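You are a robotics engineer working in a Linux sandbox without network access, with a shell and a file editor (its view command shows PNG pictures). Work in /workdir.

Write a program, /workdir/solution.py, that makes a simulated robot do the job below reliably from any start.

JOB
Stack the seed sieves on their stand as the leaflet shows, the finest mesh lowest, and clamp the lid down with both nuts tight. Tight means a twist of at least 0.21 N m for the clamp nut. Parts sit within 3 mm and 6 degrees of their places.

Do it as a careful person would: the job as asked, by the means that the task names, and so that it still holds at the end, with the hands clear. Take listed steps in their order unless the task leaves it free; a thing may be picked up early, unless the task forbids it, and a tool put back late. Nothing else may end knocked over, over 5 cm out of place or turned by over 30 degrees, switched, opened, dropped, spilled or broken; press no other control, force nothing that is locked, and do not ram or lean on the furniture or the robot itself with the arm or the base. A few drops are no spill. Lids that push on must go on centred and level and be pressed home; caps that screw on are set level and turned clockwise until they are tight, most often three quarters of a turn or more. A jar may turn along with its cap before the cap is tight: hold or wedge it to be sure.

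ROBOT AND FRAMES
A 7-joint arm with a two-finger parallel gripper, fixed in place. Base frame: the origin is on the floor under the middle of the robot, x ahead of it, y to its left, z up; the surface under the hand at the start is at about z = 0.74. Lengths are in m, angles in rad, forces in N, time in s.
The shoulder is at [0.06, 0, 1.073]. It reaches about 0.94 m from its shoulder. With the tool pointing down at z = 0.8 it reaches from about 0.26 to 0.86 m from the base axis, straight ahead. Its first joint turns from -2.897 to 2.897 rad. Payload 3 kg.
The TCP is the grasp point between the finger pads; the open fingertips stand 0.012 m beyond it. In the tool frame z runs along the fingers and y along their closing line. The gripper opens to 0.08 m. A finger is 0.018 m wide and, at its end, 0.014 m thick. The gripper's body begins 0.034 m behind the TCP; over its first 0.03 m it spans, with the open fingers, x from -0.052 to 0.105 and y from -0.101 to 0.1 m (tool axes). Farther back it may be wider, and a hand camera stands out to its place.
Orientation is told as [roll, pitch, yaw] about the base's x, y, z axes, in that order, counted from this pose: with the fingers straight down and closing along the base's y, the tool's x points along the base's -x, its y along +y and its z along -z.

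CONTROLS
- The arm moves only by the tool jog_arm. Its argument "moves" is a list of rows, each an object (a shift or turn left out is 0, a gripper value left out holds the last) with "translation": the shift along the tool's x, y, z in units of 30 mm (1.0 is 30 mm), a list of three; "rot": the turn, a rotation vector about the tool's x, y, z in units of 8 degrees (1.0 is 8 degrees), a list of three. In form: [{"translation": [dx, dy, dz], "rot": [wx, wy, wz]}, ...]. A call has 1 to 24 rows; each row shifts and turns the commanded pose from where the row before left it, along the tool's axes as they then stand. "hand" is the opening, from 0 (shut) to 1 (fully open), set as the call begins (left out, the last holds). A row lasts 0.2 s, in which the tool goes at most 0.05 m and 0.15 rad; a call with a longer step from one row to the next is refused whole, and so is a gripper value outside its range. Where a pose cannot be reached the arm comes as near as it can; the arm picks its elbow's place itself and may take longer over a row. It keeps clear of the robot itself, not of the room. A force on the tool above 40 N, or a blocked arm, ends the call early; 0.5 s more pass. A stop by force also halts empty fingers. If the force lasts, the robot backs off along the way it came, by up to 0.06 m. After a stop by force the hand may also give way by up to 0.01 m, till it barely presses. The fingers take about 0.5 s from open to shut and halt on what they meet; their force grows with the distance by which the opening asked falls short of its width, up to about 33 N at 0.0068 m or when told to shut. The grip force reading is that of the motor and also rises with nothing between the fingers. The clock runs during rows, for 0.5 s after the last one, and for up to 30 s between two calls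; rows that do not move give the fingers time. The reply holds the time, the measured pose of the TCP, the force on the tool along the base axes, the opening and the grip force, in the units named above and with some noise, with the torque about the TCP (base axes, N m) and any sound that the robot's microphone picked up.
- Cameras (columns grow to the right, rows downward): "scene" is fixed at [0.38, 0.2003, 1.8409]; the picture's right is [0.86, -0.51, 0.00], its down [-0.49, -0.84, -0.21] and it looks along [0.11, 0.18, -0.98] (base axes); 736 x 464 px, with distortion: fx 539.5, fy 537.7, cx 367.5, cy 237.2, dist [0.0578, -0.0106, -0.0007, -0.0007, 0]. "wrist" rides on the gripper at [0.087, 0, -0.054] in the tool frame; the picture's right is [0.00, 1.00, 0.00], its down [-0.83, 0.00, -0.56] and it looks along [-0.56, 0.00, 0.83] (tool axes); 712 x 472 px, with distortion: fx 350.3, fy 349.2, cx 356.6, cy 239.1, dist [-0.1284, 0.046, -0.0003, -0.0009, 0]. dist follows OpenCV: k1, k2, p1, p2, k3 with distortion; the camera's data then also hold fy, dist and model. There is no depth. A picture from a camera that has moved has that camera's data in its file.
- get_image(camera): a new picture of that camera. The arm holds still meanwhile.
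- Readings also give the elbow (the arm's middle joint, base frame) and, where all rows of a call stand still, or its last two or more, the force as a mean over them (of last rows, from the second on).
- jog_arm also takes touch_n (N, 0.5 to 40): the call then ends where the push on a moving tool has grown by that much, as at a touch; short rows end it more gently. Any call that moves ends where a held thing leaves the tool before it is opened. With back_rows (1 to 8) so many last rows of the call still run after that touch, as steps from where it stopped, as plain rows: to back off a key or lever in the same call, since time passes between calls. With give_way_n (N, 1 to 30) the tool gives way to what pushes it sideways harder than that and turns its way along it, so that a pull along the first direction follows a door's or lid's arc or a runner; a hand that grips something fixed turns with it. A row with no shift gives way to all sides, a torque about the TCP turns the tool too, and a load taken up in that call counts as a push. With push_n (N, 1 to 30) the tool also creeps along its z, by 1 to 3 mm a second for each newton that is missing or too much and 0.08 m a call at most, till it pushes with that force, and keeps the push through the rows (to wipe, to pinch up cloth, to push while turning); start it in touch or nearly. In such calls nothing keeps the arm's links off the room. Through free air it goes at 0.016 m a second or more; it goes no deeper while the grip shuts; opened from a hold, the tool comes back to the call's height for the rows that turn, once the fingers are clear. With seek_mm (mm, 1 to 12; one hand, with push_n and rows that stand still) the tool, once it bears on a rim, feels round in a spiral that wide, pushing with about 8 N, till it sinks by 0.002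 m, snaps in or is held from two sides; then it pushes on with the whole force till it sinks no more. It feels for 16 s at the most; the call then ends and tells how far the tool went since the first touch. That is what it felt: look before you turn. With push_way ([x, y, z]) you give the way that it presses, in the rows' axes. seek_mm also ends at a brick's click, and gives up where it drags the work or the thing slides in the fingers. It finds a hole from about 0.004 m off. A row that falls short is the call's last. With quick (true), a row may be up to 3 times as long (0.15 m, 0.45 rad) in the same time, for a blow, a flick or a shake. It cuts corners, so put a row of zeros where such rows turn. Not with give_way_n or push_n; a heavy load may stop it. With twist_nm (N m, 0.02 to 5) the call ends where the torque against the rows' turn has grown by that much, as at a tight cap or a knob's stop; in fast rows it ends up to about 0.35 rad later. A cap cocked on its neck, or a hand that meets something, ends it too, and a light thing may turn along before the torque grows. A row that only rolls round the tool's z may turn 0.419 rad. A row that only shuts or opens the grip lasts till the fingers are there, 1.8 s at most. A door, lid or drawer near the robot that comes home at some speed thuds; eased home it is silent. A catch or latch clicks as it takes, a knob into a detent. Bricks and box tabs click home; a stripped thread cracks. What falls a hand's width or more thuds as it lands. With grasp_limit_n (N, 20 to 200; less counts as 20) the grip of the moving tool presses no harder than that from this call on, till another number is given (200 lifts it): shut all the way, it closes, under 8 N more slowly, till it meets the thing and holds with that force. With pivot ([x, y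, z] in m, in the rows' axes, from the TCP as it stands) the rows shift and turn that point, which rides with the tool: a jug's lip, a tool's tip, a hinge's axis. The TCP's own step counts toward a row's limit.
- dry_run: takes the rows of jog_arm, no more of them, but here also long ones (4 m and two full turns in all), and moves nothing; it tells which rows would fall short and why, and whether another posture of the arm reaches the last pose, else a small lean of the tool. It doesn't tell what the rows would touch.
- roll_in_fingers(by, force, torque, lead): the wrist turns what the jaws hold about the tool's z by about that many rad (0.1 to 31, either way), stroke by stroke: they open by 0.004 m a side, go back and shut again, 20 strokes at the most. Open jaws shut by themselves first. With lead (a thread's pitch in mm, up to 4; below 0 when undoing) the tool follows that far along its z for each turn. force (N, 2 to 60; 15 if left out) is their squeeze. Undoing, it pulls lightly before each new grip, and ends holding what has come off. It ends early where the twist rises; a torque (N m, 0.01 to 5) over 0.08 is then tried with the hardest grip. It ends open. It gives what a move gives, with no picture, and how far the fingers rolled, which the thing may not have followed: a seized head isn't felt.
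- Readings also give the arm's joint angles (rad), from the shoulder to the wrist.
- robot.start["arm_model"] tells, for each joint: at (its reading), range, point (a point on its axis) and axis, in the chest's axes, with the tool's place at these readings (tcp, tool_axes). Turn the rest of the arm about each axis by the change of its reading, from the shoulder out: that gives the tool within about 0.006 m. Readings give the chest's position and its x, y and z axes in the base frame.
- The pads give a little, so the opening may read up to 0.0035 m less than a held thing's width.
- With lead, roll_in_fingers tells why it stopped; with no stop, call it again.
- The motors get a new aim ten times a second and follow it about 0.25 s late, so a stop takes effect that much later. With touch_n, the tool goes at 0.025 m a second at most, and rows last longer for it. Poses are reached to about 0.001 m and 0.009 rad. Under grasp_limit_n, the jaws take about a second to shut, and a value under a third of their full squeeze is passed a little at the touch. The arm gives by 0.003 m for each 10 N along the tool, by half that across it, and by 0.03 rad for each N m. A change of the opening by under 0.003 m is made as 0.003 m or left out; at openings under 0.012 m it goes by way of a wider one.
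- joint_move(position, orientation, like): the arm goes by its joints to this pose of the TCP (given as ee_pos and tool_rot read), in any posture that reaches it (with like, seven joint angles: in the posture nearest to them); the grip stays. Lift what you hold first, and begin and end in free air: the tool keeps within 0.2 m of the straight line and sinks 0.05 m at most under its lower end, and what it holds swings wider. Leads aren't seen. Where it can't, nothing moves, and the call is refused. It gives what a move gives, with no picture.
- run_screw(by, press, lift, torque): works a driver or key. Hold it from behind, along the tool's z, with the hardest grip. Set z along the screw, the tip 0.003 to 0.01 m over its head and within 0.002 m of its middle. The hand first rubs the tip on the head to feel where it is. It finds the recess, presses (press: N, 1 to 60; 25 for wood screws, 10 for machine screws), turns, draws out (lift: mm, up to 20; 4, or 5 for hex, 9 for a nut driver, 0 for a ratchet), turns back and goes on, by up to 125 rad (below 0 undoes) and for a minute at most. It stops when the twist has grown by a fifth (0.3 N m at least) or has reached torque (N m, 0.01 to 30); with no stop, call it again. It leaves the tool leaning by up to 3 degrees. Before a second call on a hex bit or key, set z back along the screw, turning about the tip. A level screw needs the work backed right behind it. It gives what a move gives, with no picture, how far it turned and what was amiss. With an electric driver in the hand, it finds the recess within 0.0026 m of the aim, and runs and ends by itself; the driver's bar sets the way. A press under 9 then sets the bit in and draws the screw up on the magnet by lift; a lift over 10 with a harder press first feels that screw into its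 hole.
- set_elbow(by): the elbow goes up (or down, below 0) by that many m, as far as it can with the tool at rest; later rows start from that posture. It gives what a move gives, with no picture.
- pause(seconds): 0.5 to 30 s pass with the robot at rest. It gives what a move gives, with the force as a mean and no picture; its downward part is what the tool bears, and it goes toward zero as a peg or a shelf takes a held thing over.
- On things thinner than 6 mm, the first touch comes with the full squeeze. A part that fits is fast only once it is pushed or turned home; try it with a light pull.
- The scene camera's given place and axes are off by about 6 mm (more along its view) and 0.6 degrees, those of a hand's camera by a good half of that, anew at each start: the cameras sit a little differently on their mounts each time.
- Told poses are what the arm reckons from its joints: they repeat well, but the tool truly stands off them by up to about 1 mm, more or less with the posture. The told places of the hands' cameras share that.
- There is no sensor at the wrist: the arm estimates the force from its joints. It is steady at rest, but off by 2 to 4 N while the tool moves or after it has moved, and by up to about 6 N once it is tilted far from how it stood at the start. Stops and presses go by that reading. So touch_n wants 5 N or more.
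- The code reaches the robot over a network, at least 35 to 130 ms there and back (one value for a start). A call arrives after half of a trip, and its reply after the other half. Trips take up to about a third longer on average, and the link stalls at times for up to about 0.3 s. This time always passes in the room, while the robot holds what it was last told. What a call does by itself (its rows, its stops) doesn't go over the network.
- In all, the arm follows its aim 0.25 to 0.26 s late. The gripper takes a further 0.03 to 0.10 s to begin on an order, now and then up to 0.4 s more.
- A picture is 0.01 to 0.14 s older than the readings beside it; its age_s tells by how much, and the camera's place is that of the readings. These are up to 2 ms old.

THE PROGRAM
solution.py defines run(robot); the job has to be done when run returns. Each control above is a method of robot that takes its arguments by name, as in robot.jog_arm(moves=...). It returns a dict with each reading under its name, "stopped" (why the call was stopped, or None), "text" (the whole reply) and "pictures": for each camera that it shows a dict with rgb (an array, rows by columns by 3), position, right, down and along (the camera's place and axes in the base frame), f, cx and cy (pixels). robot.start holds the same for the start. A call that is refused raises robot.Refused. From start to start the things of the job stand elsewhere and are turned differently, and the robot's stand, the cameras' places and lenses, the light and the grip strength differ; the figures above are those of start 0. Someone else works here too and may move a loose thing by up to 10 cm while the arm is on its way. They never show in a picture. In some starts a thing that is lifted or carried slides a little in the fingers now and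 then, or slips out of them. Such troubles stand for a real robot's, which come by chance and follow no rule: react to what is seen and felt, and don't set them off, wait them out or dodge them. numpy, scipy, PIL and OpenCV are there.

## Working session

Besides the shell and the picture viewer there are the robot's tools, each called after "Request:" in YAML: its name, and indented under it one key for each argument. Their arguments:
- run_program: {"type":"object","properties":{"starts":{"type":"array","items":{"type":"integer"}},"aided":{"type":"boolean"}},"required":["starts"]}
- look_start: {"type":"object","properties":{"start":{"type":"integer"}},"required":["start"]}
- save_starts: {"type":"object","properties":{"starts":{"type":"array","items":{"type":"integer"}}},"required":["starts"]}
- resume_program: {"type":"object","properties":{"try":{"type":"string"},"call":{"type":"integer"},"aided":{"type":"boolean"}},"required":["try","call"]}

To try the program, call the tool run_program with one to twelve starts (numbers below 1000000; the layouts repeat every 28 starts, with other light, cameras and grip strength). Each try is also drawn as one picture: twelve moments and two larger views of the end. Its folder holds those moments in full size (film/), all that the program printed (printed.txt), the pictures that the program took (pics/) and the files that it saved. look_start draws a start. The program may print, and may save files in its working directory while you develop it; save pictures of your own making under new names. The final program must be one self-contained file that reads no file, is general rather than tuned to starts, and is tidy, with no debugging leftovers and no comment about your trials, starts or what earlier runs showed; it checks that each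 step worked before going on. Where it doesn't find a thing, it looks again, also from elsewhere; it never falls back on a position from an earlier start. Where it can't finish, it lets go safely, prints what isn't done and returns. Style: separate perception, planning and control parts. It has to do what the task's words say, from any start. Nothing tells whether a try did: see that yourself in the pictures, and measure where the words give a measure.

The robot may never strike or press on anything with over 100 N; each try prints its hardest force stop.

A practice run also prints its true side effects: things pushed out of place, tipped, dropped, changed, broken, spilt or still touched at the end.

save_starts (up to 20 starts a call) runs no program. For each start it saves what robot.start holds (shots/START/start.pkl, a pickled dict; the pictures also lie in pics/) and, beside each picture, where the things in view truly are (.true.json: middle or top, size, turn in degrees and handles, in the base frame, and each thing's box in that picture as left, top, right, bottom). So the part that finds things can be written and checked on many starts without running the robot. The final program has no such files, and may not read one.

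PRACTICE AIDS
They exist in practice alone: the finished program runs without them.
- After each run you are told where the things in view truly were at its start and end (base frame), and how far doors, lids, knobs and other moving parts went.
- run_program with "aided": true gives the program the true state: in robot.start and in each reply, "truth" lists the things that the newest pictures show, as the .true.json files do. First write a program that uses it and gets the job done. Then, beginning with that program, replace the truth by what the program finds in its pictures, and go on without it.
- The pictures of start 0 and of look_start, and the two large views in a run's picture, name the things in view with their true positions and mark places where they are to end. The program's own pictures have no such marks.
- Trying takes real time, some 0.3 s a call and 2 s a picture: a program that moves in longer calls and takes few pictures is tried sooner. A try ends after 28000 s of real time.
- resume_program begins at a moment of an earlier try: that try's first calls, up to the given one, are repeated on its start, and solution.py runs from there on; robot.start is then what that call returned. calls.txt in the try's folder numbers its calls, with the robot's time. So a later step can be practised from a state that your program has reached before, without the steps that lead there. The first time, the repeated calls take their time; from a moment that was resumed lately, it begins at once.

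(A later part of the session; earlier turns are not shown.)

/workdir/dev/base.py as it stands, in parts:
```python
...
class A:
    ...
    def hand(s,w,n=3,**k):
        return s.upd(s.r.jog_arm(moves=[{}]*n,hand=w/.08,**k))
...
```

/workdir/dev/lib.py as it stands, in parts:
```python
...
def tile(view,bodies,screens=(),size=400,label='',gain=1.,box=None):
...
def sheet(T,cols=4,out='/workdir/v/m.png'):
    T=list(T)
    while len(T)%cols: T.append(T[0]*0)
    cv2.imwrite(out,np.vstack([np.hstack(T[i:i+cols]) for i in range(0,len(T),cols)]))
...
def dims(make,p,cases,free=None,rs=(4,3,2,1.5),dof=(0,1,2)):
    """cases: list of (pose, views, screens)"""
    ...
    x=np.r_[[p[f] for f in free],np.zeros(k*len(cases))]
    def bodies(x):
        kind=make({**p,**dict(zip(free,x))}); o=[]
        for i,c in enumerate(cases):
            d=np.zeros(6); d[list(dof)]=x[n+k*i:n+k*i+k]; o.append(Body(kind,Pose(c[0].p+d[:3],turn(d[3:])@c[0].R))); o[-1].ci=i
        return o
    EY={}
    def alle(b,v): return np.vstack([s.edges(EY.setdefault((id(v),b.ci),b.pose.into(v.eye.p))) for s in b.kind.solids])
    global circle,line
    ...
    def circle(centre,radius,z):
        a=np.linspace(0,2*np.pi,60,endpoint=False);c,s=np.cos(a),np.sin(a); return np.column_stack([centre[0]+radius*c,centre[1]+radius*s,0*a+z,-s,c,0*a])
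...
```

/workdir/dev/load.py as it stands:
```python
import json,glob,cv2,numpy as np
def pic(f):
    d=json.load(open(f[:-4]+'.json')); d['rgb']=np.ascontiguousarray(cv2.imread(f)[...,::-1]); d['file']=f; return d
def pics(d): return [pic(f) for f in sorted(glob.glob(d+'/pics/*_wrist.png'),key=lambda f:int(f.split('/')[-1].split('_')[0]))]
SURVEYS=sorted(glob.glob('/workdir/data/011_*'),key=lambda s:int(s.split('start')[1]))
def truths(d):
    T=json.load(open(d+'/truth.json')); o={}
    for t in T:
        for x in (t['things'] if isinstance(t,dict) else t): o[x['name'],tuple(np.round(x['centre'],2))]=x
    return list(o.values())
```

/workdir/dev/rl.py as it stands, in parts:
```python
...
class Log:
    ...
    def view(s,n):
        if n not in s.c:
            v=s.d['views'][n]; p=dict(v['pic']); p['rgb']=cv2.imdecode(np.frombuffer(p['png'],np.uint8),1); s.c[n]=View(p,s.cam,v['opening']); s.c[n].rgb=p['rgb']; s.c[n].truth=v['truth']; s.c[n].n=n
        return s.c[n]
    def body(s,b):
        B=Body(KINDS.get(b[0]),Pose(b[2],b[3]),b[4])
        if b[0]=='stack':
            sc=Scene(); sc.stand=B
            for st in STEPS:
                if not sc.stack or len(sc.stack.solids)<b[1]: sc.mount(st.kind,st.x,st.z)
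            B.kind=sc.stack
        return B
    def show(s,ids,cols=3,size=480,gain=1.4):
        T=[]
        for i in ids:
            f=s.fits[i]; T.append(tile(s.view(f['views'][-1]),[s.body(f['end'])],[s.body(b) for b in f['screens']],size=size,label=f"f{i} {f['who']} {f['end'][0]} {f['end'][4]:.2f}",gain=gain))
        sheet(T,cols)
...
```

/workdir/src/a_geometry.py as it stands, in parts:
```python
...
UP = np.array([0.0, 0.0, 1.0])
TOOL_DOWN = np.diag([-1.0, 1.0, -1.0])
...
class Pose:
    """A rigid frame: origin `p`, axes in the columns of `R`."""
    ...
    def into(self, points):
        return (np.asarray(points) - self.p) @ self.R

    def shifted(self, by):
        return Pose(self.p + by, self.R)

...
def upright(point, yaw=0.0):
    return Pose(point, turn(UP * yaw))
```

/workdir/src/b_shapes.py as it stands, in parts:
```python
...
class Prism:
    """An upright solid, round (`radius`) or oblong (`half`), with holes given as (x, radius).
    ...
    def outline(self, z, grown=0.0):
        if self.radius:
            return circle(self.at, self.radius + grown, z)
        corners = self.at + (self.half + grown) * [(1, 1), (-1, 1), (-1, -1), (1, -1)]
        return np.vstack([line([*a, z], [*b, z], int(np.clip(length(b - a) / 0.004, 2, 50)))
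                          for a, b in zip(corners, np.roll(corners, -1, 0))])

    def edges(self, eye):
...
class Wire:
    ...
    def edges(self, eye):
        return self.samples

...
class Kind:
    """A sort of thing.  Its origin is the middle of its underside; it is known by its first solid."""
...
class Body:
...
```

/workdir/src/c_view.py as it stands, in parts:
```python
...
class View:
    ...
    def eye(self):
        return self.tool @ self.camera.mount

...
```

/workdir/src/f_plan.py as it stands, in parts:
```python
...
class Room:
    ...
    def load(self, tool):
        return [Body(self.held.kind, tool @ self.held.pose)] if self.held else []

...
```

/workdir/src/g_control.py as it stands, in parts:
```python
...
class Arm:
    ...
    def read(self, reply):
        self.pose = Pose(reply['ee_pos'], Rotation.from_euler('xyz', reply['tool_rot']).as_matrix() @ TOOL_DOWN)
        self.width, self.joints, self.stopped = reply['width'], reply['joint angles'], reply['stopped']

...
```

Request:
run_program:
  starts: [8,21]
  aided: true

```text
start 8: the program ran to its end; ended at 687 s after 356 calls; force stops 0; side effects: none; picture: runs/014_start8/film.png
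truly, at the start (base frame, m): sieve stand middle [0.598, 0.207, 0.846], turned -70.0 degrees; catch pan middle [0.694, 0.409, 0.76], turned -78.0 degrees; blue sieve middle [0.543, 0.592, 0.76], turned -78.0 degrees; green sieve middle [0.672, 0.512, 0.76], turned -78.0 degrees; yellow sieve middle [0.565, 0.375, 0.76], turned 41.0 degrees; orange sieve middle [0.65, 0.614, 0.76], turned -78.0 degrees; red sieve middle [0.564, 0.489, 0.76], turned -78.0 degrees; sieve lid middle [0.722, -0.035, 0.758], turned -7.0 degrees; clamp bar middle [0.654, -0.116, 0.758], turned -80.0 degrees; steel washer middle [0.734, -0.112, 0.754], turned -80.0 degrees; steel washer middle [0.745, -0.171, 0.754], turned -80.0 degrees; clamp nut middle [0.859, -0.076, 0.747], turned -71.0 degrees; clamp nut middle [0.763, 0.095, 0.752], turned -157.0 degrees
truly, at the end (base frame, m): sieve stand middle [0.598, 0.207, 0.846], turned -70.0 degrees; catch pan middle [0.598, 0.207, 0.771], turned -12.0 degrees; blue sieve middle [0.598, 0.206, 0.795], turned -123.0 degrees; green sieve middle [0.599, 0.206, 0.819], turned -110.0 degrees; yellow sieve middle [0.599, 0.207, 0.843], turned 73.0 degrees; orange sieve middle [0.598, 0.207, 0.867], turned -106.0 degrees; red sieve middle [0.598, 0.207, 0.891], turned -114.0 degrees; sieve lid middle [0.598, 0.208, 0.913], turned 18.0 degrees; clamp bar middle [0.598, 0.206, 0.932], turned -70.0 degrees; steel washer middle [0.621, 0.145, 0.938], turned -50.0 degrees; clamp nut middle [0.877, -0.021, 0.747], turned -71.0 degrees; clamp nut middle [0.575, 0.269, 0.947], turned -85.0 degrees; clamp parts tray middle [0.718, -0.054, 0.746], turned -80.0 degrees; sieve leaflet middle [0.925, 0.336, 0.873], turned -70.0 degrees
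[327 500s]   f95 in_place nut m0.53 d[-0.1 -0.1  2.2] r[ 9.  2. -0.] ERR [ 0.3 -0.3  0.8] tilt 1|0
[327 500s] TIGHTEN the left nut
[330 563s] roll_in_fingers [575.7 267.4 956.6] w 42.5 F [-0.7, 0.1, 1.0] fingers rolled: 17.279 | strokes: 7
[334 630s] roll_in_fingers [575.6 268.3 952.6] w 42.5 F [-1.0, 1.5, 0.4] fingers rolled: 17.279 | strokes: 7
[338 663s] roll_in_fingers [575.1 268.8 953.9] w 42.8 F [-1.7, 0.8, 1.4] fingers rolled: 3.648 | strokes: 4 | stopped: the twist at the wrist rose to the torque asked for
[339 664s] FETCH nut
[339 664s]   grasp (array([-0.096,  0.803,  0.757,  0.174,  0.029, -0.072]), 'z', 18.0)
[346 674s]   f96 track_part nut m0.60 d[-0.6  0.3  1.8] r[-37. -21.   0.] ERR [-0.7 -0.1  0.9] tilt 1|0
[346 674s]   grasp (array([-0.095,  0.802,  0.758,  0.35 ,  0.011, -0.092]), 'z', 18.0)
[348 675s]   f97 track_part nut m0.61 d[-0.   0.3 -0. ] r[24.  0.  0.] ERR [-0.7 -0.   0.9] tilt 0|0
[348 675s]   grasp (array([-0.095,  0.802,  0.755,  0.174,  0.018, -0.094]), 'z', 15.0)
[352 682s]   feel: before [ 0.3 -0.3 -0.3] end-goal [ 0.4  0.  -0. ] [ 1. -0. -0.] j3 0.003 False
[353 684s] jog_arm [858.7 -76.  755.3] w 26.5 F [-1.3, 0.3, 1.4] 
[355 685s]   f98 in_hand nut m0.70 d[-4.   0.   2.4] r[  2. -25.   0.] ERR [ 3.3  0.3 -1.2] tilt 1|0
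[355 685s] INSTALL the right nut
[356 687s] jog_arm [827.6 -20.7 842.1] w 0.0 F [-1.4, -0.3, 1.4] stopped in row 4: the held thing left the tool; the commanded pose is now the measured one
[356 687s] TROUBLE the arm was stopped on its way (stopped in row 4: the held thing left the tool; the commanded pose is now the measured one)
Traceback (most recent call last):
  File "solution.py", line 1412, in run
    try: globals().get('experiment', _run)(_Spy(robot))
         ~~~~~~~~~~~~~~~~~~~~~~~~~~~~~~~~~^^^^^^^^^^^^^
  File "solution.py", line 1337, in run
    Job(robot).run()
    ~~~~~~~~~~~~~~^^
  File "solution.py", line 1326, in run
    self.install(step)
    ~~~~~~~~~~~~^^^^^^
  File "solution.py", line 1392, in g
    try: r = f(s, *a, **k)
             ~^^^^^^^^^^^^
  File "solution.py", line 1284, in install
    arm.travel(over(hover).shifted(offset), self.room())
    ~~~~~~~~~~^^^^^^^^^^^^^^^^^^^^^^^^^^^^^^^^^^^^^^^^^^
  File "solution.py", line 1143, in travel
    raise Trouble(f'the arm was stopped on its way ({self.stopped})')
<run_path>.Trouble: the arm was stopped on its way (stopped in row 4: the held thing left the tool; the commanded pose is now the measured one)

[356 687s] END cpu 53 pics 74

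start 21: the program ran to its end; ended at 57 s after 21 calls; force stops 0; side effects: sv pan is still touched; picture: runs/014_start21/film.png
truly, at the start (base frame, m): sieve stand middle [0.605, 0.334, 0.846], turned -49.0 degrees; catch pan middle [0.561, 0.519, 0.76], turned 42.0 degrees; blue sieve middle [0.352, 0.647, 0.76], turned -55.0 degrees; green sieve middle [0.502, 0.623, 0.76], turned -55.0 degrees; yellow sieve middle [0.471, 0.474, 0.76], turned -55.0 degrees; orange sieve middle [0.443, 0.709, 0.76], turned -55.0 degrees; red sieve middle [0.248, 0.504, 0.755], turned -31.0 degrees; sieve lid middle [0.78, 0.137, 0.758], turned 35.0 degrees; clamp bar middle [0.735, 0.025, 0.758], turned -57.0 degrees; steel washer middle [0.807, 0.06, 0.754], turned -57.0 degrees; steel washer middle [0.84, 0.01, 0.754], turned -57.0 degrees; clamp nut middle [0.895, 0.183, 0.747], turned 104.0 degrees; clamp nut middle [0.926, 0.061, 0.752], turned 168.0 degrees
truly, at the end (base frame, m): sieve stand middle [0.605, 0.334, 0.846], turned -49.0 degrees; catch pan middle [0.546, 0.545, 0.76], turned 40.0 degrees; blue sieve middle [0.352, 0.647, 0.76], turned -55.0 degrees; green sieve middle [0.502, 0.623, 0.76], turned -55.0 degrees; yellow sieve middle [0.471, 0.474, 0.76], turned -55.0 degrees; orange sieve middle [0.443, 0.709, 0.76], turned -55.0 degrees; red sieve middle [0.248, 0.504, 0.755], turned -31.0 degrees; sieve lid middle [0.78, 0.137, 0.758], turned 35.0 degrees; clamp bar middle [0.735, 0.025, 0.758], turned -57.0 degrees; steel washer middle [0.807, 0.06, 0.754], turned -57.0 degrees; steel washer middle [0.84, 0.01, 0.754], turned -57.0 degrees; clamp nut middle [0.895, 0.183, 0.747], turned 104.0 degrees; clamp nut middle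 [0.926, 0.061, 0.752], turned 168.0 degrees; sieve tray middle [0.457, 0.591, 0.744], turned -55.0 degrees; sieve leaflet middle [0.831, 0.475, 0.873], turned -54.0 degrees
[0 0s] SURVEY
[1 1s]   f0 find_stand stand m0.51 d[ 8.8 -1.7 -4.8] r[  0.   0. -44.] ERR [-2.2  0.3 -4.8] tilt 0|0
[12 19s]   f3 find_stand stand m0.48 d[-1.   4.3 -1.7] r[ 0.  0. 41.] ERR [-0.   0.3 -1.7] tilt 0|0
[12 19s]   f6 find_surroundings leaflet m0.78 d[9.4 4.2 0. ] r[0. 0. 0.] ERR [-0.5  1.1 -0.5] tilt 0|0
[12 19s]   f7 find_surroundings sieve tray m0.49 d[-4.4  1.6  0. ] r[ 0.  0. 14.] ERR [-1.1 -1.3  0.5] tilt 0|0
[12 19s]   f8 find_surroundings parts tray m0.46 d[-1.5  4.2  0. ] r[ 0.  0. 30.] ERR [-0.8  0.3  0.5] tilt 0|0
[12 19s]   find_parts lid 0.66 [780. 137. 744.]; red  0.59 [248. 503. 738.]; oran 0.59 [442. 708. 743.]; yell 0.64 [470. 474. 744.]; gree 0.59 [501. 622. 742.]; blue 0.63 [350. 648. 742.]; catc 0.49 [561. 518. 743.]; clam 0.56 [734.  26. 752.]; nut 0.72 [894. 184. 739.]; nut 0.65 [925.  62. 744.]; wash 0.35 [839.  10. 752.]; wash 0.32 [807.  60. 752.]
[12 19s] FETCH catch pan
[12 19s]   grasp (array([ 0.843,  0.699,  0.767,  0.658, -0.018,  0.031]), 'z', 24.0)
[15 49s]   f9 track_part catch pan m0.62 d[ 1.1 -0.1  0.5] r[ 25. -13.   0.] ERR [ 1.  -0.5 -1.6] tilt 1|0
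[15 49s]   grasp (array([ 0.847,  0.704,  0.767,  0.478, -0.011,  0.004]), 'z', 24.0)
[18 52s]   f10 track_part catch pan m0.34 d[ 0.   0.1 -0.1] r[ 1. -1.  0.] ERR [ 16.  -26.5  -1.7] tilt 1|0
[18 52s]   grasp (array([ 0.847,  0.704,  0.767,  0.478, -0.011,  0.002]), 'z', 24.0)
[21 57s] jog_arm [526.7 527.  787.5] w 18.2 F [0.2, 0.6, 1.6] stopped in row 3: touch
[21 57s] TROUBLE the fingers met something above the catch pan
Traceback (most recent call last):
  File "solution.py", line 1412, in run
    try: globals().get('experiment', _run)(_Spy(robot))
         ~~~~~~~~~~~~~~~~~~~~~~~~~~~~~~~~~^^^^^^^^^^^^^
  File "solution.py", line 1337, in run
    Job(robot).run()
    ~~~~~~~~~~~~~~^^
  File "solution.py", line 1325, in run
    self.fetch(step.kind)
    ~~~~~~~~~~^^^^^^^^^^^
  File "solution.py", line 1392, in g
    try: r = f(s, *a, **k)
             ~^^^^^^^^^^^^
  File "solution.py", line 1249, in fetch
    raise Trouble(f'the fingers met something above the {kind.name}')
<run_path>.Trouble: the fingers met something above the catch pan

[21 57s] END cpu 27 pics 7
```

```bash
cd /workdir; cp runs/014_start8/log.pkl data/014_8.pkl; cp runs/014_start21/log.pkl data/014_21.pkl; sed -n '/FETCH lid/,/TIGHTEN/p' runs/014_start8/printed.txt | grep -v grasp | cut -c1-150; grep -E "feel.*True" runs/014_start8/printed.txt | head -6
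```

```text
[193 306s] FETCH lid
[199 314s]   f57 track_part lid m0.77 d[-0.4  0.3  0.5] r[-13.  -0.   0.] ERR [ 0.3 -0.2 -0.5] tilt 0|0
[201 315s]   f58 track_part lid m0.75 d[-0.2  0.2  0.1] r[ 0.  0. -0.] ERR [ 0.1 -0.1 -0.4] tilt 0|0
[205 322s]   feel: before [ 0.5 -0.3  0.7] end-goal [ 0.2 -0.2  0.4] [-4. -4. -3.] j3 0.003 False
[206 323s] jog_arm [722.3 -35.3 770.8] w 21.1 F [-1.0, 0.2, 2.7] 
[208 325s]   f59 in_hand lid m0.49 d[ 0.7 -0.  -1.1] r[ 1. 43. -0.] ERR [-0.1 -0.2  0. ] tilt 2|0
[208 325s] INSTALL the lid
[214 335s]   f60 in_hand lid m0.52 d[-0.1  0.2 -0.1] r[-10. -51.   0.] ERR [-0.4 -1.1 -0.1] tilt 3|2
[214 335s]   f61 refit_stand stand m0.49 d[0.1 0.  0.1] r[-2. -0.  0.] ERR [ 0.  -0.2 -0.2] tilt 0|0
[216 336s]   f62 in_hand lid m0.56 d[ 0.1 -0.  -0.1] r[1. 2. 0.] ERR [-0.1 -0.4  0.4] tilt 0|0
[216 336s]   f63 refit_stand stand m0.50 d[-0.  -0.2 -0.2] r[-1. -0. -0.] ERR [-0.  -0.2 -0.3] tilt 0|0
[218 340s]   feel: before [-0.1 -0.2 -0.3] end-goal [0.1 0.1 4.5] [ 2. -2. -1.] j3 0.019 True
[221 343s]   f64 in_place lid m0.65 d[0.6 0.  0.4] r[ 0. -3. -0.] ERR [ 0.4 -1.1  0.2] tilt 0|0
[221 343s] FETCH clamp bar
[227 350s]   f65 track_part clamp bar m0.51 d[-0.2  0.6  0.5] r[ 0.  0. -1.] ERR [-0.6 -0.5 -0.5] tilt 0|0
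[229 352s]   f66 track_part clamp bar m0.52 d[0.1 0.  0.4] r[ 0.  0. -0.] ERR [-0.5 -0.4 -0.1] tilt 0|0
[233 358s]   feel: before [-0.6  0.2 -0.7] end-goal [ 0.   0.2 -0.6] [-0.  2.  0.] j3 -0.01 False
[234 360s] jog_arm [ 653.7 -116.2  763.1] w 23.5 F [-0.9, 1.0, 2.7] 
[236 362s]   f67 in_hand clamp bar m0.62 d[-0.1  0.  -0.2] r[-0. -2.  1.] ERR [ 0.5 -0.3 -0. ] tilt 0|0
[236 362s] INSTALL the clamp bar
[240 370s]   f68 in_hand clamp bar m0.66 d[0.  0.  3.1] r[-5.  1.  3.] ERR [ 0.5 -0.1  0.5] tilt 0|0
[240 370s]   f69 refit_stand stand m0.54 d[ 0.3 -0.5 -0.3] r[-1. -1. -1.] ERR [ 0.2 -0.6 -0.6] tilt 0|0
[242 372s]   f70 in_hand clamp bar m0.69 d[-0. -0.  0.] r[ 2. -0.  0.] ERR [0.  0.1 0.5] tilt 0|0
[244 377s]   feel: before [-0.  -0.5  0. ] end-goal [ 0.5 -0.1  5.3] [ 2.  2. -2.] j3 0.253 True
[247 380s]   f71 in_place clamp bar m0.60 d[0.1 0.9 1.3] r[ -4. -38.  -0.] ERR [-0.   1.4  0.7] tilt 2|0
[247 380s] FETCH washer
[254 391s]   f72 track_part washer m0.79 d[0.6 0.9 0.4] r[0. 0. 0.] ERR [-0.  -0.3 -0.6] tilt 0|0
[256 392s]   f73 track_part washer m0.76 d[-0.1  0.   0.2] r[0. 0. 0.] ERR [-0.1 -0.2 -0.4] tilt 0|0
[260 399s]   feel: before [ 0.1 -0.4 -0.3] end-goal [ 0.1 -0.5 -0.2] [ 2. -2. -2.] j3 -0.031 False
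[261 400s] jog_arm [ 745.  -171.7  759.4] w 20.1 F [-1.1, 1.2, 2.1] 
[263 402s]   f74 in_hand washer m0.50 d[ 0.2 -0.1 -0.9] r[3. 5. 0.] ERR [ 0.5 -0.3  0. ] tilt 0|0
[263 402s] INSTALL the left washer
[268 412s]   f75 in_hand washer m0.48 d[-0.9  0.   0.6] r[ -2. -12.   0.] ERR [ 1.2  0.  -0.1] tilt 1|0
[268 412s]   f76 refit_stand stand m0.52 d[0.7 0.8 0. ] r[ 2. -2.  1.] ERR [ 0.5  0.1 -0.6] tilt 0|0
[270 416s]   f77 in_hand washer m0.42 d[ 0.1  0.  -0.1] r[ 4. -4. -0.] ERR [ 1.3  0.4 -0. ] tilt 0|0
[270 416s]   f78 refit_stand stand m0.52 d[ 0.1  0.2 -0. ] r[ 1. -0. -0.] ERR [ 0.3 -0.1 -0.5] tilt 0|0
[272 420s]   feel: before [-0.3 -0.4  0.8] end-goal [0.3 0.1 4.7] [ 1.  2. -2.] j3 0.065 True
[275 423s]   f79 in_place washer m0.51 d[-0.1  0.1  1.1] r[  0. -10.  -0.] ERR [ 0.6 -0.1  0.6] tilt 1|0
[275 423s] FETCH washer
[280 430s]   f80 track_part washer m0.80 d[0.4 1.1 0.5] r[0. 0. 0.] ERR [ 0.2 -0.2 -0.4] tilt 0|0
[282 432s]   f81 track_part washer m0.76 d[ 0.1  0.1 -0.2] r[0. 0. 0.] ERR [ 0.3 -0.1 -0.6] tilt 0|0
[286 438s]   feel: before [ 0.  -0.5  0.1] end-goal [ 0.  -0.6 -0. ] [ 2. -0. -1.] j3 -0.028 False
[287 440s] jog_arm [ 734.3 -112.6  759.4] w 19.7 F [-1.7, -0.2, 2.1] 
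[289 442s]   f82 in_hand washer m0.46 d[ 0.3 -0.  -1.2] r[2. 4. 0.] ERR [-0.3 -0.   0.2] tilt 0|0
[289 442s] INSTALL the right washer
[292 447s]   f83 in_hand washer m0.51 d[-0.6  0.   0.5] r[-4. -8. -0.] ERR [ 0.3  0.2 -0.3] tilt 1|0
[292 447s]   f84 refit_stand stand m0.52 d[0.5 0.3 0.1] r[ 1. -2.  2.] ERR [ 0.5  0.  -0.4] tilt 0|0
[294 450s]   f85 in_hand washer m0.54 d[-0.1  0.   0.1] r[ 6. -2. -0.] ERR [ 0.8  0.5 -0.2] tilt 0|0
[294 450s]   f86 refit_stand stand m0.52 d[ 0.1 -0.  -0. ] r[ 0. -0. -0.] ERR [ 0.4 -0.1 -0.4] tilt 0|0
[296 454s]   feel: before [ 0.   0.5 -0.3] end-goal [-0.1  0.7  4.4] [-1. -4. -1.] j3 0.009 True
[299 458s]   f87 in_place washer m0.50 d[-0.2 -0.5  1.3] r[ 6. -1.  0.] ERR [-0.2 -0.6  0.9] tilt 0|0
[299 458s] FETCH nut
[304 466s]   f88 track_part nut m0.56 d[-0.6 -0.2  0.7] r[-22.   1.   0.] ERR [-0.1 -0.6 -0.1] tilt 2|0
[306 468s]   f89 track_part nut m0.57 d[0.1 0.4 0.7] r[ 17. -13.   0.] ERR [-0.  -0.3  0.6] tilt 1|0
[310 475s]   feel: before [-0.2 -0.5  0.1] end-goal [-0.2 -0.5 -0.1] [1. 1. 1.] j3 -0.019 False
[311 476s] jog_arm [762.8  94.5 763. ] w 27.2 F [-1.0, 0.4, 1.5] 
[313 478s]   f90 in_hand nut m0.53 d[-0.8  0.2  0.5] r[-24.  47.  -0.] ERR [ 1.  -1.8 -0.6] tilt 2|1
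[313 478s] INSTALL the left nut
[318 489s]   f91 in_hand nut m0.56 d[-1.1 -0.2  0.5] r[ 15. -46.   0.] ERR [ 2.6  0.1 -1.3] tilt 3|2
[318 489s]   f92 refit_stand stand m0.43 d[-0.5  0.2 -0.5] r[2. 1. 3.] ERR [ 0.  -0.1 -1. ] tilt 0|0
[320 490s]   f93 in_hand nut m0.52 d[ 0.4  0.  -0. ] r[ 8.  8. -0.] ERR [ 2.   0.7 -1.2] tilt 1|1
[320 490s]   f94 refit_stand stand m0.50 d[-0.3  0.3 -0.1] r[ 0.  1. -1.] ERR [ 0.   0.  -0.9] tilt 0|0
[322 494s]   feel: before [-0.3 -0.1 -0.4] end-goal [ 0.   0.1 10.4] [-0. -2.  3.] j3 0.028 True
[324 497s]   feel: before [0.2 0.2 0.2] end-goal [0.6 0.4 4.6] [-0. -2.  3.] j3 0.028 True
[327 500s]   f95 in_place nut m0.53 d[-0.1 -0.1  2.2] r[ 9.  2. -0.] ERR [ 0.3 -0.3  0.8] tilt 1|0
[327 500s] TIGHTEN the left nut
[35 82s]   feel: before [0.2 0.2 0.4] end-goal [0.2 0.9 3.4] [-1. -1.  2.] j3 0.017 True
[64 126s]   feel: before [ 0.5 -0.4  0.1] end-goal [ 0.7 -0.2  3.3] [-3. -2. -1.] j3 0.031 True
[94 169s]   feel: before [ 0.1 -0.1  0.5] end-goal [ 0.6 -0.5  4.3] [ 1. -3.  1.] j3 0.01 True
[124 213s]   feel: before [-0.2 -0.2  0.2] end-goal [ 0.7 -0.1  4.1] [-5. -3. -3.] j3 -0.002 True
[160 263s]   feel: before [ 0.2  0.3 -0. ] end-goal [0.3 0.1 4.1] [ 3. -6.  3.] j3 0.012 True
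[190 303s]   feel: before [ 0.4  0.  -0.1] end-goal [0.6 0.2 4.3] [-2. -1.  1.] j3 0.0 True
```

```bash
cd /workdir/dev && python3 - <<'E'
from rl import *
L=Log('014_8'); L.show([89,90,93,95,97,98,59,74,77],3,500,2.0)
E
```

```text
(no output)
```

View /workdir/v/m.png

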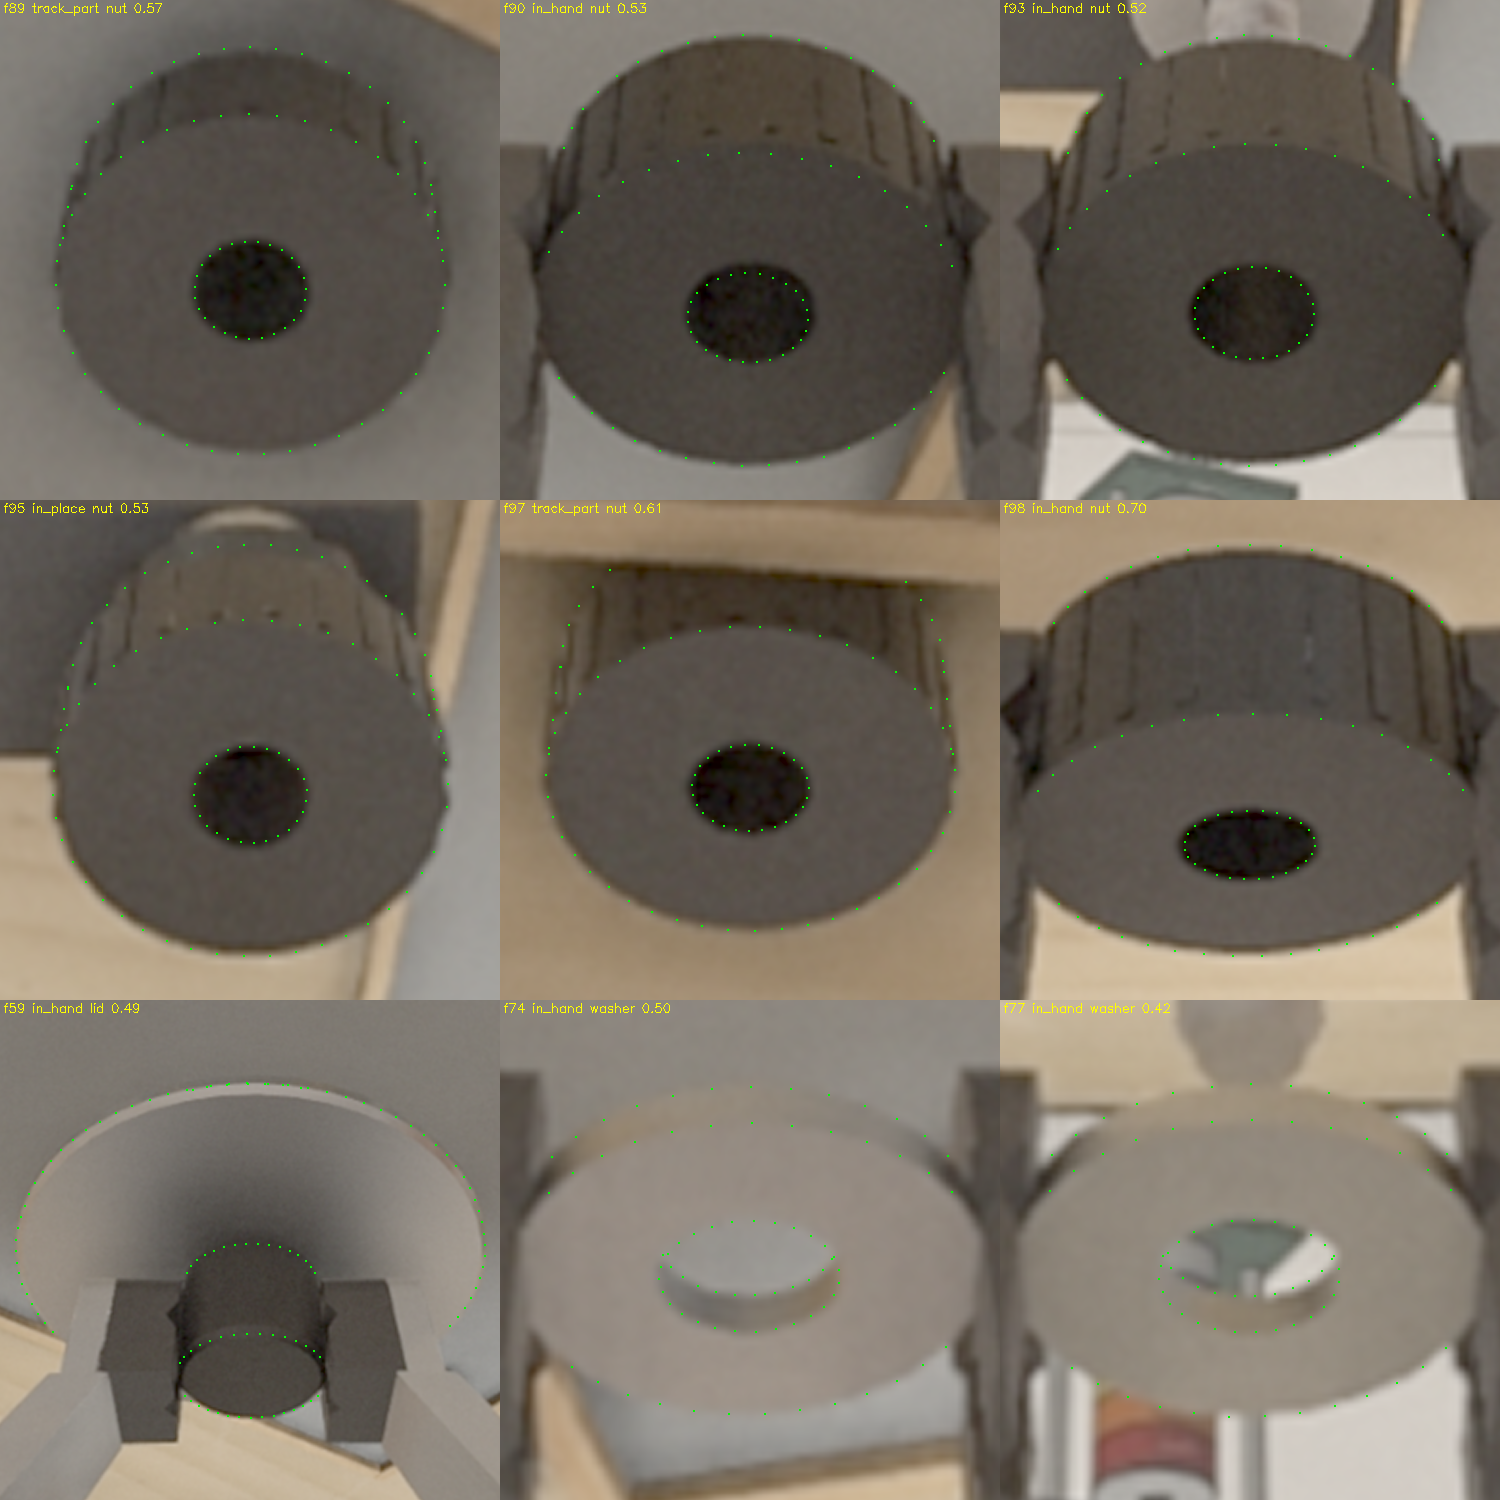

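```bash
cd /workdir/dev && cat > t11.py <<'E'
from rl import *
L=Log('014_8')
def toolat(n): c=L.calls[n-1][3]; return Pose(c['ee_pos'],Rotation.from_euler('xyz',c['tool_rot']).as_matrix()@TOOL_DOWN)
def case(i,z,n=None,hand=()):
    f=L.fits[i]; b=L.body(f['end']); V=[L.view(k) for k in f['views']]; pose=upright([*b.pose.p[:2],z])
    for j in hand:
        v=copy(L.view(L.fits[j]['views'][0])); t=toolat(n); t=t.shifted(t.R[:,1]*t.into(pose.p+UP*.005)[1]); v.tool=t; v.hand=[Body(v.hand[0].kind,t)]; V.append(v)
    return (pose,V,[L.body(x) for x in f['screens'] if 'tray' in x[0]][:0 if hand else 9])
T=[]
C=[case(89,.7446,311,(90,91,93)),case(97,.7396,353,(98,))]
mk=lambda p:Kind('n',(Prism(p['b'],p['t'],p['r'],holes=[(0,p['h'])],blind=True),))
B=dims(mk,dict(b=.003,t=.015,r=.0135,h=.0041),C,dof=(0,1),rs=(6,4,3,2,1.5))
T+=[tile(v,[b],size=375,gain=2) for c,b in zip(C,B) for v in c[1][1:3]]
C=[case(73,.7526,261,(74,75,77)),case(81,.7526,287,(82,83,85))]
mk=lambda p:Kind('n',(Prism(p['b'],p['t'],p['r'],holes=[(0,p['h'])]),))
B=dims(mk,dict(b=0,t=.002,r=.011,h=.0042),C,dof=(0,1),rs=(4,3,2,1.5))
T+=[tile(v,[b],size=375,gain=1.3) for c,b in zip(C,B) for v in c[1][1:4:2]]
C=[case(58,.7446,206,(59,60,62))]
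mk=lambda p:Kind('l',(Prism(p['b'],p['t'],p['r']),Prism(p['kb'],p['kt'],p['k'])))
B=dims(mk,dict(b=.0062,t=.009,r=.0377,kb=.010,kt=.0265,k=.0108),C,dof=(0,1),rs=(6,4,3,2,1.5))
T+=[tile(v,[b],size=375,gain=2) for c,b in zip(C,B) for v in c[1][:4]]
sheet(T,4)
E
python3 t11.py
```

```text
Traceback (most recent call last):
  File "/workdir/dev/t11.py", line 12, in <module>
    B=dims(mk,dict(b=.003,t=.015,r=.0135,h=.0041),C,dof=(0,1),rs=(6,4,3,2,1.5))
  File "/workdir/dev/lib.py", line 55, in dims
    s=least_squares(res,x,loss='cauchy',f_scale=r/4,x_scale=1e-3,max_nfev=15); x=s.x
  File "/workdir/dev/lib.py", line 54, in res
    B=bodies(x); return np.concatenate([((v.project(B[i].pose.out(alle(B[i],v)[m,:3]))-px)*nn).sum(1)*w for i,v,m,nn,px,w in F])
                                                                  ~~~~~~~~~~~~^^^^^^
IndexError: boolean index did not match indexed array along axis 0; size of axis is 180 but size of corresponding boolean axis is 212
```

View /workdir/v/m.png

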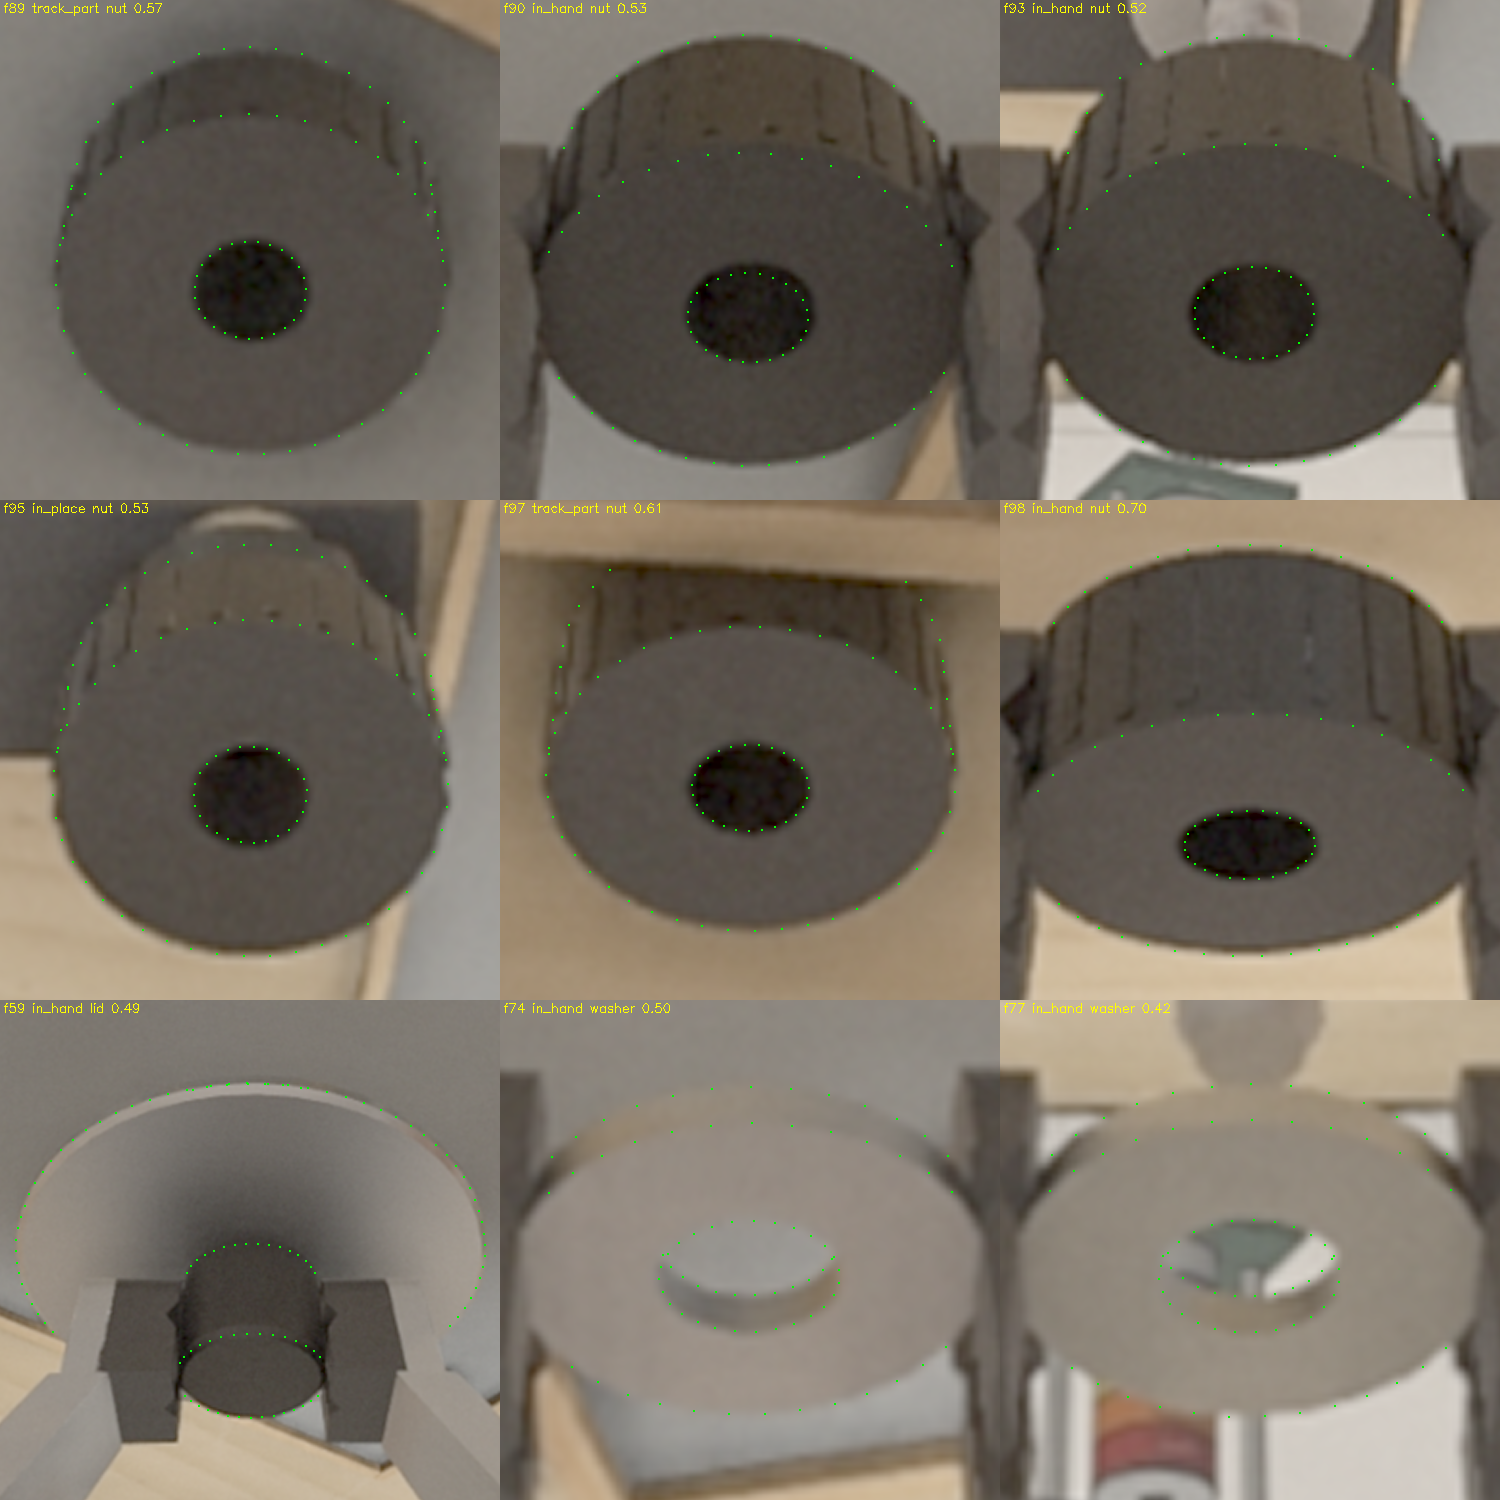

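```bash
cd /workdir/dev && python3 - <<'E'
s=open('lib.py').read()
s=s.replace("return np.vstack([s.edges(EY.setdefault((id(v),b.ci),b.pose.into(v.eye.p))) for s in b.kind.solids])","return np.vstack([np.vstack([s.outline(s.bottom),s.outline(s.top)]+[circle(*h,z) for h in s.holes for z in s.hole_ends]) for s in b.kind.solids])")
s=s.replace("*w for i,v,m,nn,px,w in F])","*w for i,v,m,nn,px,w in F]+[(x-x0)*300])").replace("    def bodies(x):","    x0=x.copy()\n    def bodies(x):")
open('lib.py','w').write(s)
s=open('t11.py').read().replace("c=L.calls[n-1][3]","c=[c for c in L.calls if c[0]==n][0][3]"); open('t11.py','w').write(s)
E
python3 t11.py 2>&1 | tail -4; python3 -c "
from rl import *
L=Log('014_8'); print(sorted(set(range(1,357))-{c[0] for c in L.calls}))"; grep -n -i refus ../runs/014_start8/calls.txt | cut -c1-300 | head -3
```

```text
{'b': 4.97, 't': 15.88, 'r': 13.94, 'h': 4.21} poses [[-0.07, 0.42], [0.07, -0.04]] res 0.12
{'b': 1.31, 't': 3.26, 'r': 10.9, 'h': 4.22} poses [[-0.64, -0.01], [-0.71, 0.08]] res 0.17
{'b': 7.41, 't': 9.47, 'r': 37.53, 'kb': 11.95, 'kt': 27.31, 'k': 10.83} poses [[-0.61, -0.58]] res 0.16
[]
```

```bash
cd /workdir && cut -c1-420 runs/010_start8/printed.txt | sed 's/np.float64//g' | sed -n '11,60p'; grep -n roll runs/014_start8/calls.txt | cut -c1-300; python3 - <<'E'
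import pickle
d=pickle.load(open('data/014_8.pkl','rb'))
print([c for c in d['calls'] if c[1]=='roll_in_fingers'][-1][3]['text'])
E
```

```text
open cw [((93.4), 0.08, 0.6, 0.0401, None), ((90.9), 0.04, 2.2, 0.0401, None), ((89.2), -0.04, 1.3, 0.0401, None), ((87.2), 0.03, 1.4, 0.0401, None), ((85.0), -0.03, 2.1, 0.0401, None)]
free cw [((83.1), -0.11, 2.7, 0.0272, None), ((81.4), -0.21, 2.3, 0.0272, None), ((79.2), 0.0, 2.2, 0.0272, None), ((77.2), 0.15, 0.8, 0.0272, None), ((75.3), 0.05, 1.3, 0.0272, None)] (0.954, -54.0)
time=385.1 ee_pos=[0.5751, 0.2705, 0.9562] tool_rot=[0.005, 0.015, -1.307] ft_force=[-1.7, 0.5, 1.0] torque=[-0.14, -0.12, -0.14] width=0.0422 grasp_force=0.0 stopped=None mean force: [-1.55, 0.79, 1.06] | stops so far: 1, the hardest at 339 N | fingers rolled: 18.326 | strokes: 7 (0.951, -21.0)
time=454.5 ee_pos=[0.5752, 0.2702, 0.9518] tool_rot=[0.008, 0.012, -1.327] ft_force=[-1.3, 0.5, 1.4] torque=[0.03, -0.08, -0.25] width=0.0425 grasp_force=0.1 stopped=None mean force: [-1.19, 0.58, 1.39] | stops so far: 1, the hardest at 339 N | fingers rolled: 18.85 | strokes: 7 (0.947, -9.0)
open ccw [((-73.9), -0.11, 1.3, 0.0425, None), ((-71.7), -0.34, 1.3, 0.0425, None), ((-69.8), -0.16, 1.2, 0.0425, None)]
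(0.947, -9.0)
ccw ((-68.4), -0.24, 1.1, 0.0262, None) (0.947, -7.0)
ccw ((-66.8), -0.15, 0.1, 0.0262, None) (0.947, -6.0)
ccw ((-65.3), -0.08, 1.9, 0.0262, None) (0.947, -4.0)
ccw ((-64.0), -0.11, 1.5, 0.0262, None) (0.947, -3.0)
ccw ((-62.5), -0.16, 2.3, 0.0262, None) (0.947, -1.0)
ccw ((-60.9), -0.05, 0.3, 0.0262, None) (0.947, 0.0)
ccw ((-59.6), -0.21, 1.8, 0.0262, None) (0.947, 2.0)
ccw ((-58.0), -0.13, 1.2, 0.0262, None) (0.947, 3.0)
ccw ((-56.2), -0.03, 1.3, 0.0262, None) (0.947, 5.0)
ccw ((-54.7), -0.15, 1.7, 0.0262, None) (0.947, 6.0)
((-9.8), -0.16, 0.8, 0.0262, None) (0.947, 52.0)
((-29.7), -0.01, 1.0, 0.0258, None) (0.947, 36.0)
cw ((-32.3), -0.23, 2.0, 0.0255, None) (0.947, 33.0)
cw ((-34.6), -0.22, 0.6, 0.0255, None) (0.947, 31.0)
cw ((-37.3), -0.01, 0.9, 0.0255, None) (0.947, 28.0)
cw ((-39.6), -0.23, 0.3, 0.0255, None) (0.947, 26.0)
cw ((-42.3), -0.12, 1.6, 0.0255, None) (0.947, 23.0)
cw ((-44.7), -0.11, 0.9, 0.0255, None) (0.947, 21.0)
cw ((-47.3), -0.12, 1.8, 0.0255, None) (0.947, 19.0)
cw ((-49.9), -0.16, 1.2, 0.0255, None) (0.947, 16.0)
cw ((-52.0), 0.06, 1.1, 0.0255, None) (0.947, 14.0)
cw ((-54.7), -0.06, 0.8, 0.0255, None) (0.947, 11.0)
cw ((-57.4), -0.2, 2.0, 0.0255, None) (0.947, 9.0)
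cw ((-59.6), -0.13, 1.9, 0.0255, None) (0.947, 6.0)
cw ((-62.3), -0.05, 1.5, 0.0255, None) (0.947, 4.0)
cw ((-64.7), -0.23, 2.5, 0.0255, None) (0.947, 1.0)
cw ((-66.9), -0.13, 1.2, 0.0255, None) (0.947, -1.0)
cw ((-69.6), -0.1, 1.4, 0.0255, None) (0.947, -4.0)
cw ((-72.2), -0.07, 0.4, 0.0255, None) (0.947, -6.0)
cw ((-74.8), -0.04, 1.4, 0.0255, None) (0.947, -9.0)
cw ((-77.5), -0.15, 2.7, 0.0255, None) (0.947, -12.0)
cw ((-79.7), -0.13, 1.2, 0.0255, None) (0.947, -14.0)
cw ((-82.4), -0.03, 1.8, 0.0255, None) (0.947, -16.0)
cw ((-84.6), -0.05, 0.7, 0.0255, None) (0.947, -19.0)
cw ((-87.2), -0.18, 1.4, 0.0255, None) (0.947, -21.0)
cw ((-89.5), -0.09, 2.3, 0.0255, None) (0.947, -23.0)
cw ((-92.2), 0.03, 1.4, 0.0255, None) (0.947, -26.0)
cw ((-94.6), -0.01, 2.3, 0.0255, None) (0.947, -28.0)
cw ((-97.3), 0.1, 1.3, 0.0255, None) (0.947, -31.0)
cw ((-99.7), -0.1, 2.0, 0.0255, None) (0.947, -33.0)
time=493.5 ee_pos=[0.5752, 0.2701, 0.9515] tool_rot=[0.002, 0.019, -1.74] ft_force=[0.1, 0.2, 2.0] torque=[-0.05, -0.18, -0.1] width=0.0255 grasp_force=23.8 stopped=None stops so far: 1, the hardest at 339 N
330:330 562.7 s roll_in_fingers
334:334 630.3 s roll_in_fingers
338:338 663.1 s roll_in_fingers
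time: 663.1
ee_pos: [0.5751, 0.2688, 0.9539]
tool_rot: [0.0, 0.002, 0.441]
ft_force: [-1.7, 0.8, 1.4]
mean force: [-1.5, 0.93, 1.42]
torque: [-0.11, -0.21, -0.04]
width: 0.0428
grasp_force: 0.2
joint angles: [0.302, 0.243, 0.185, 2.075, -0.061, 0.831, 0.082]
elbow: [0.203, 0.0609, 1.36]
chest position: [0.0, 0.0002, 1.0729]
chest axes: [[1.0, 0.0, 0.0], [0.0, 1.0, 0.0], [0.0, 0.0, 1.0]]
fingers rolled: 3.648
strokes: 4
stopped: the twist at the wrist rose to the torque asked for
```

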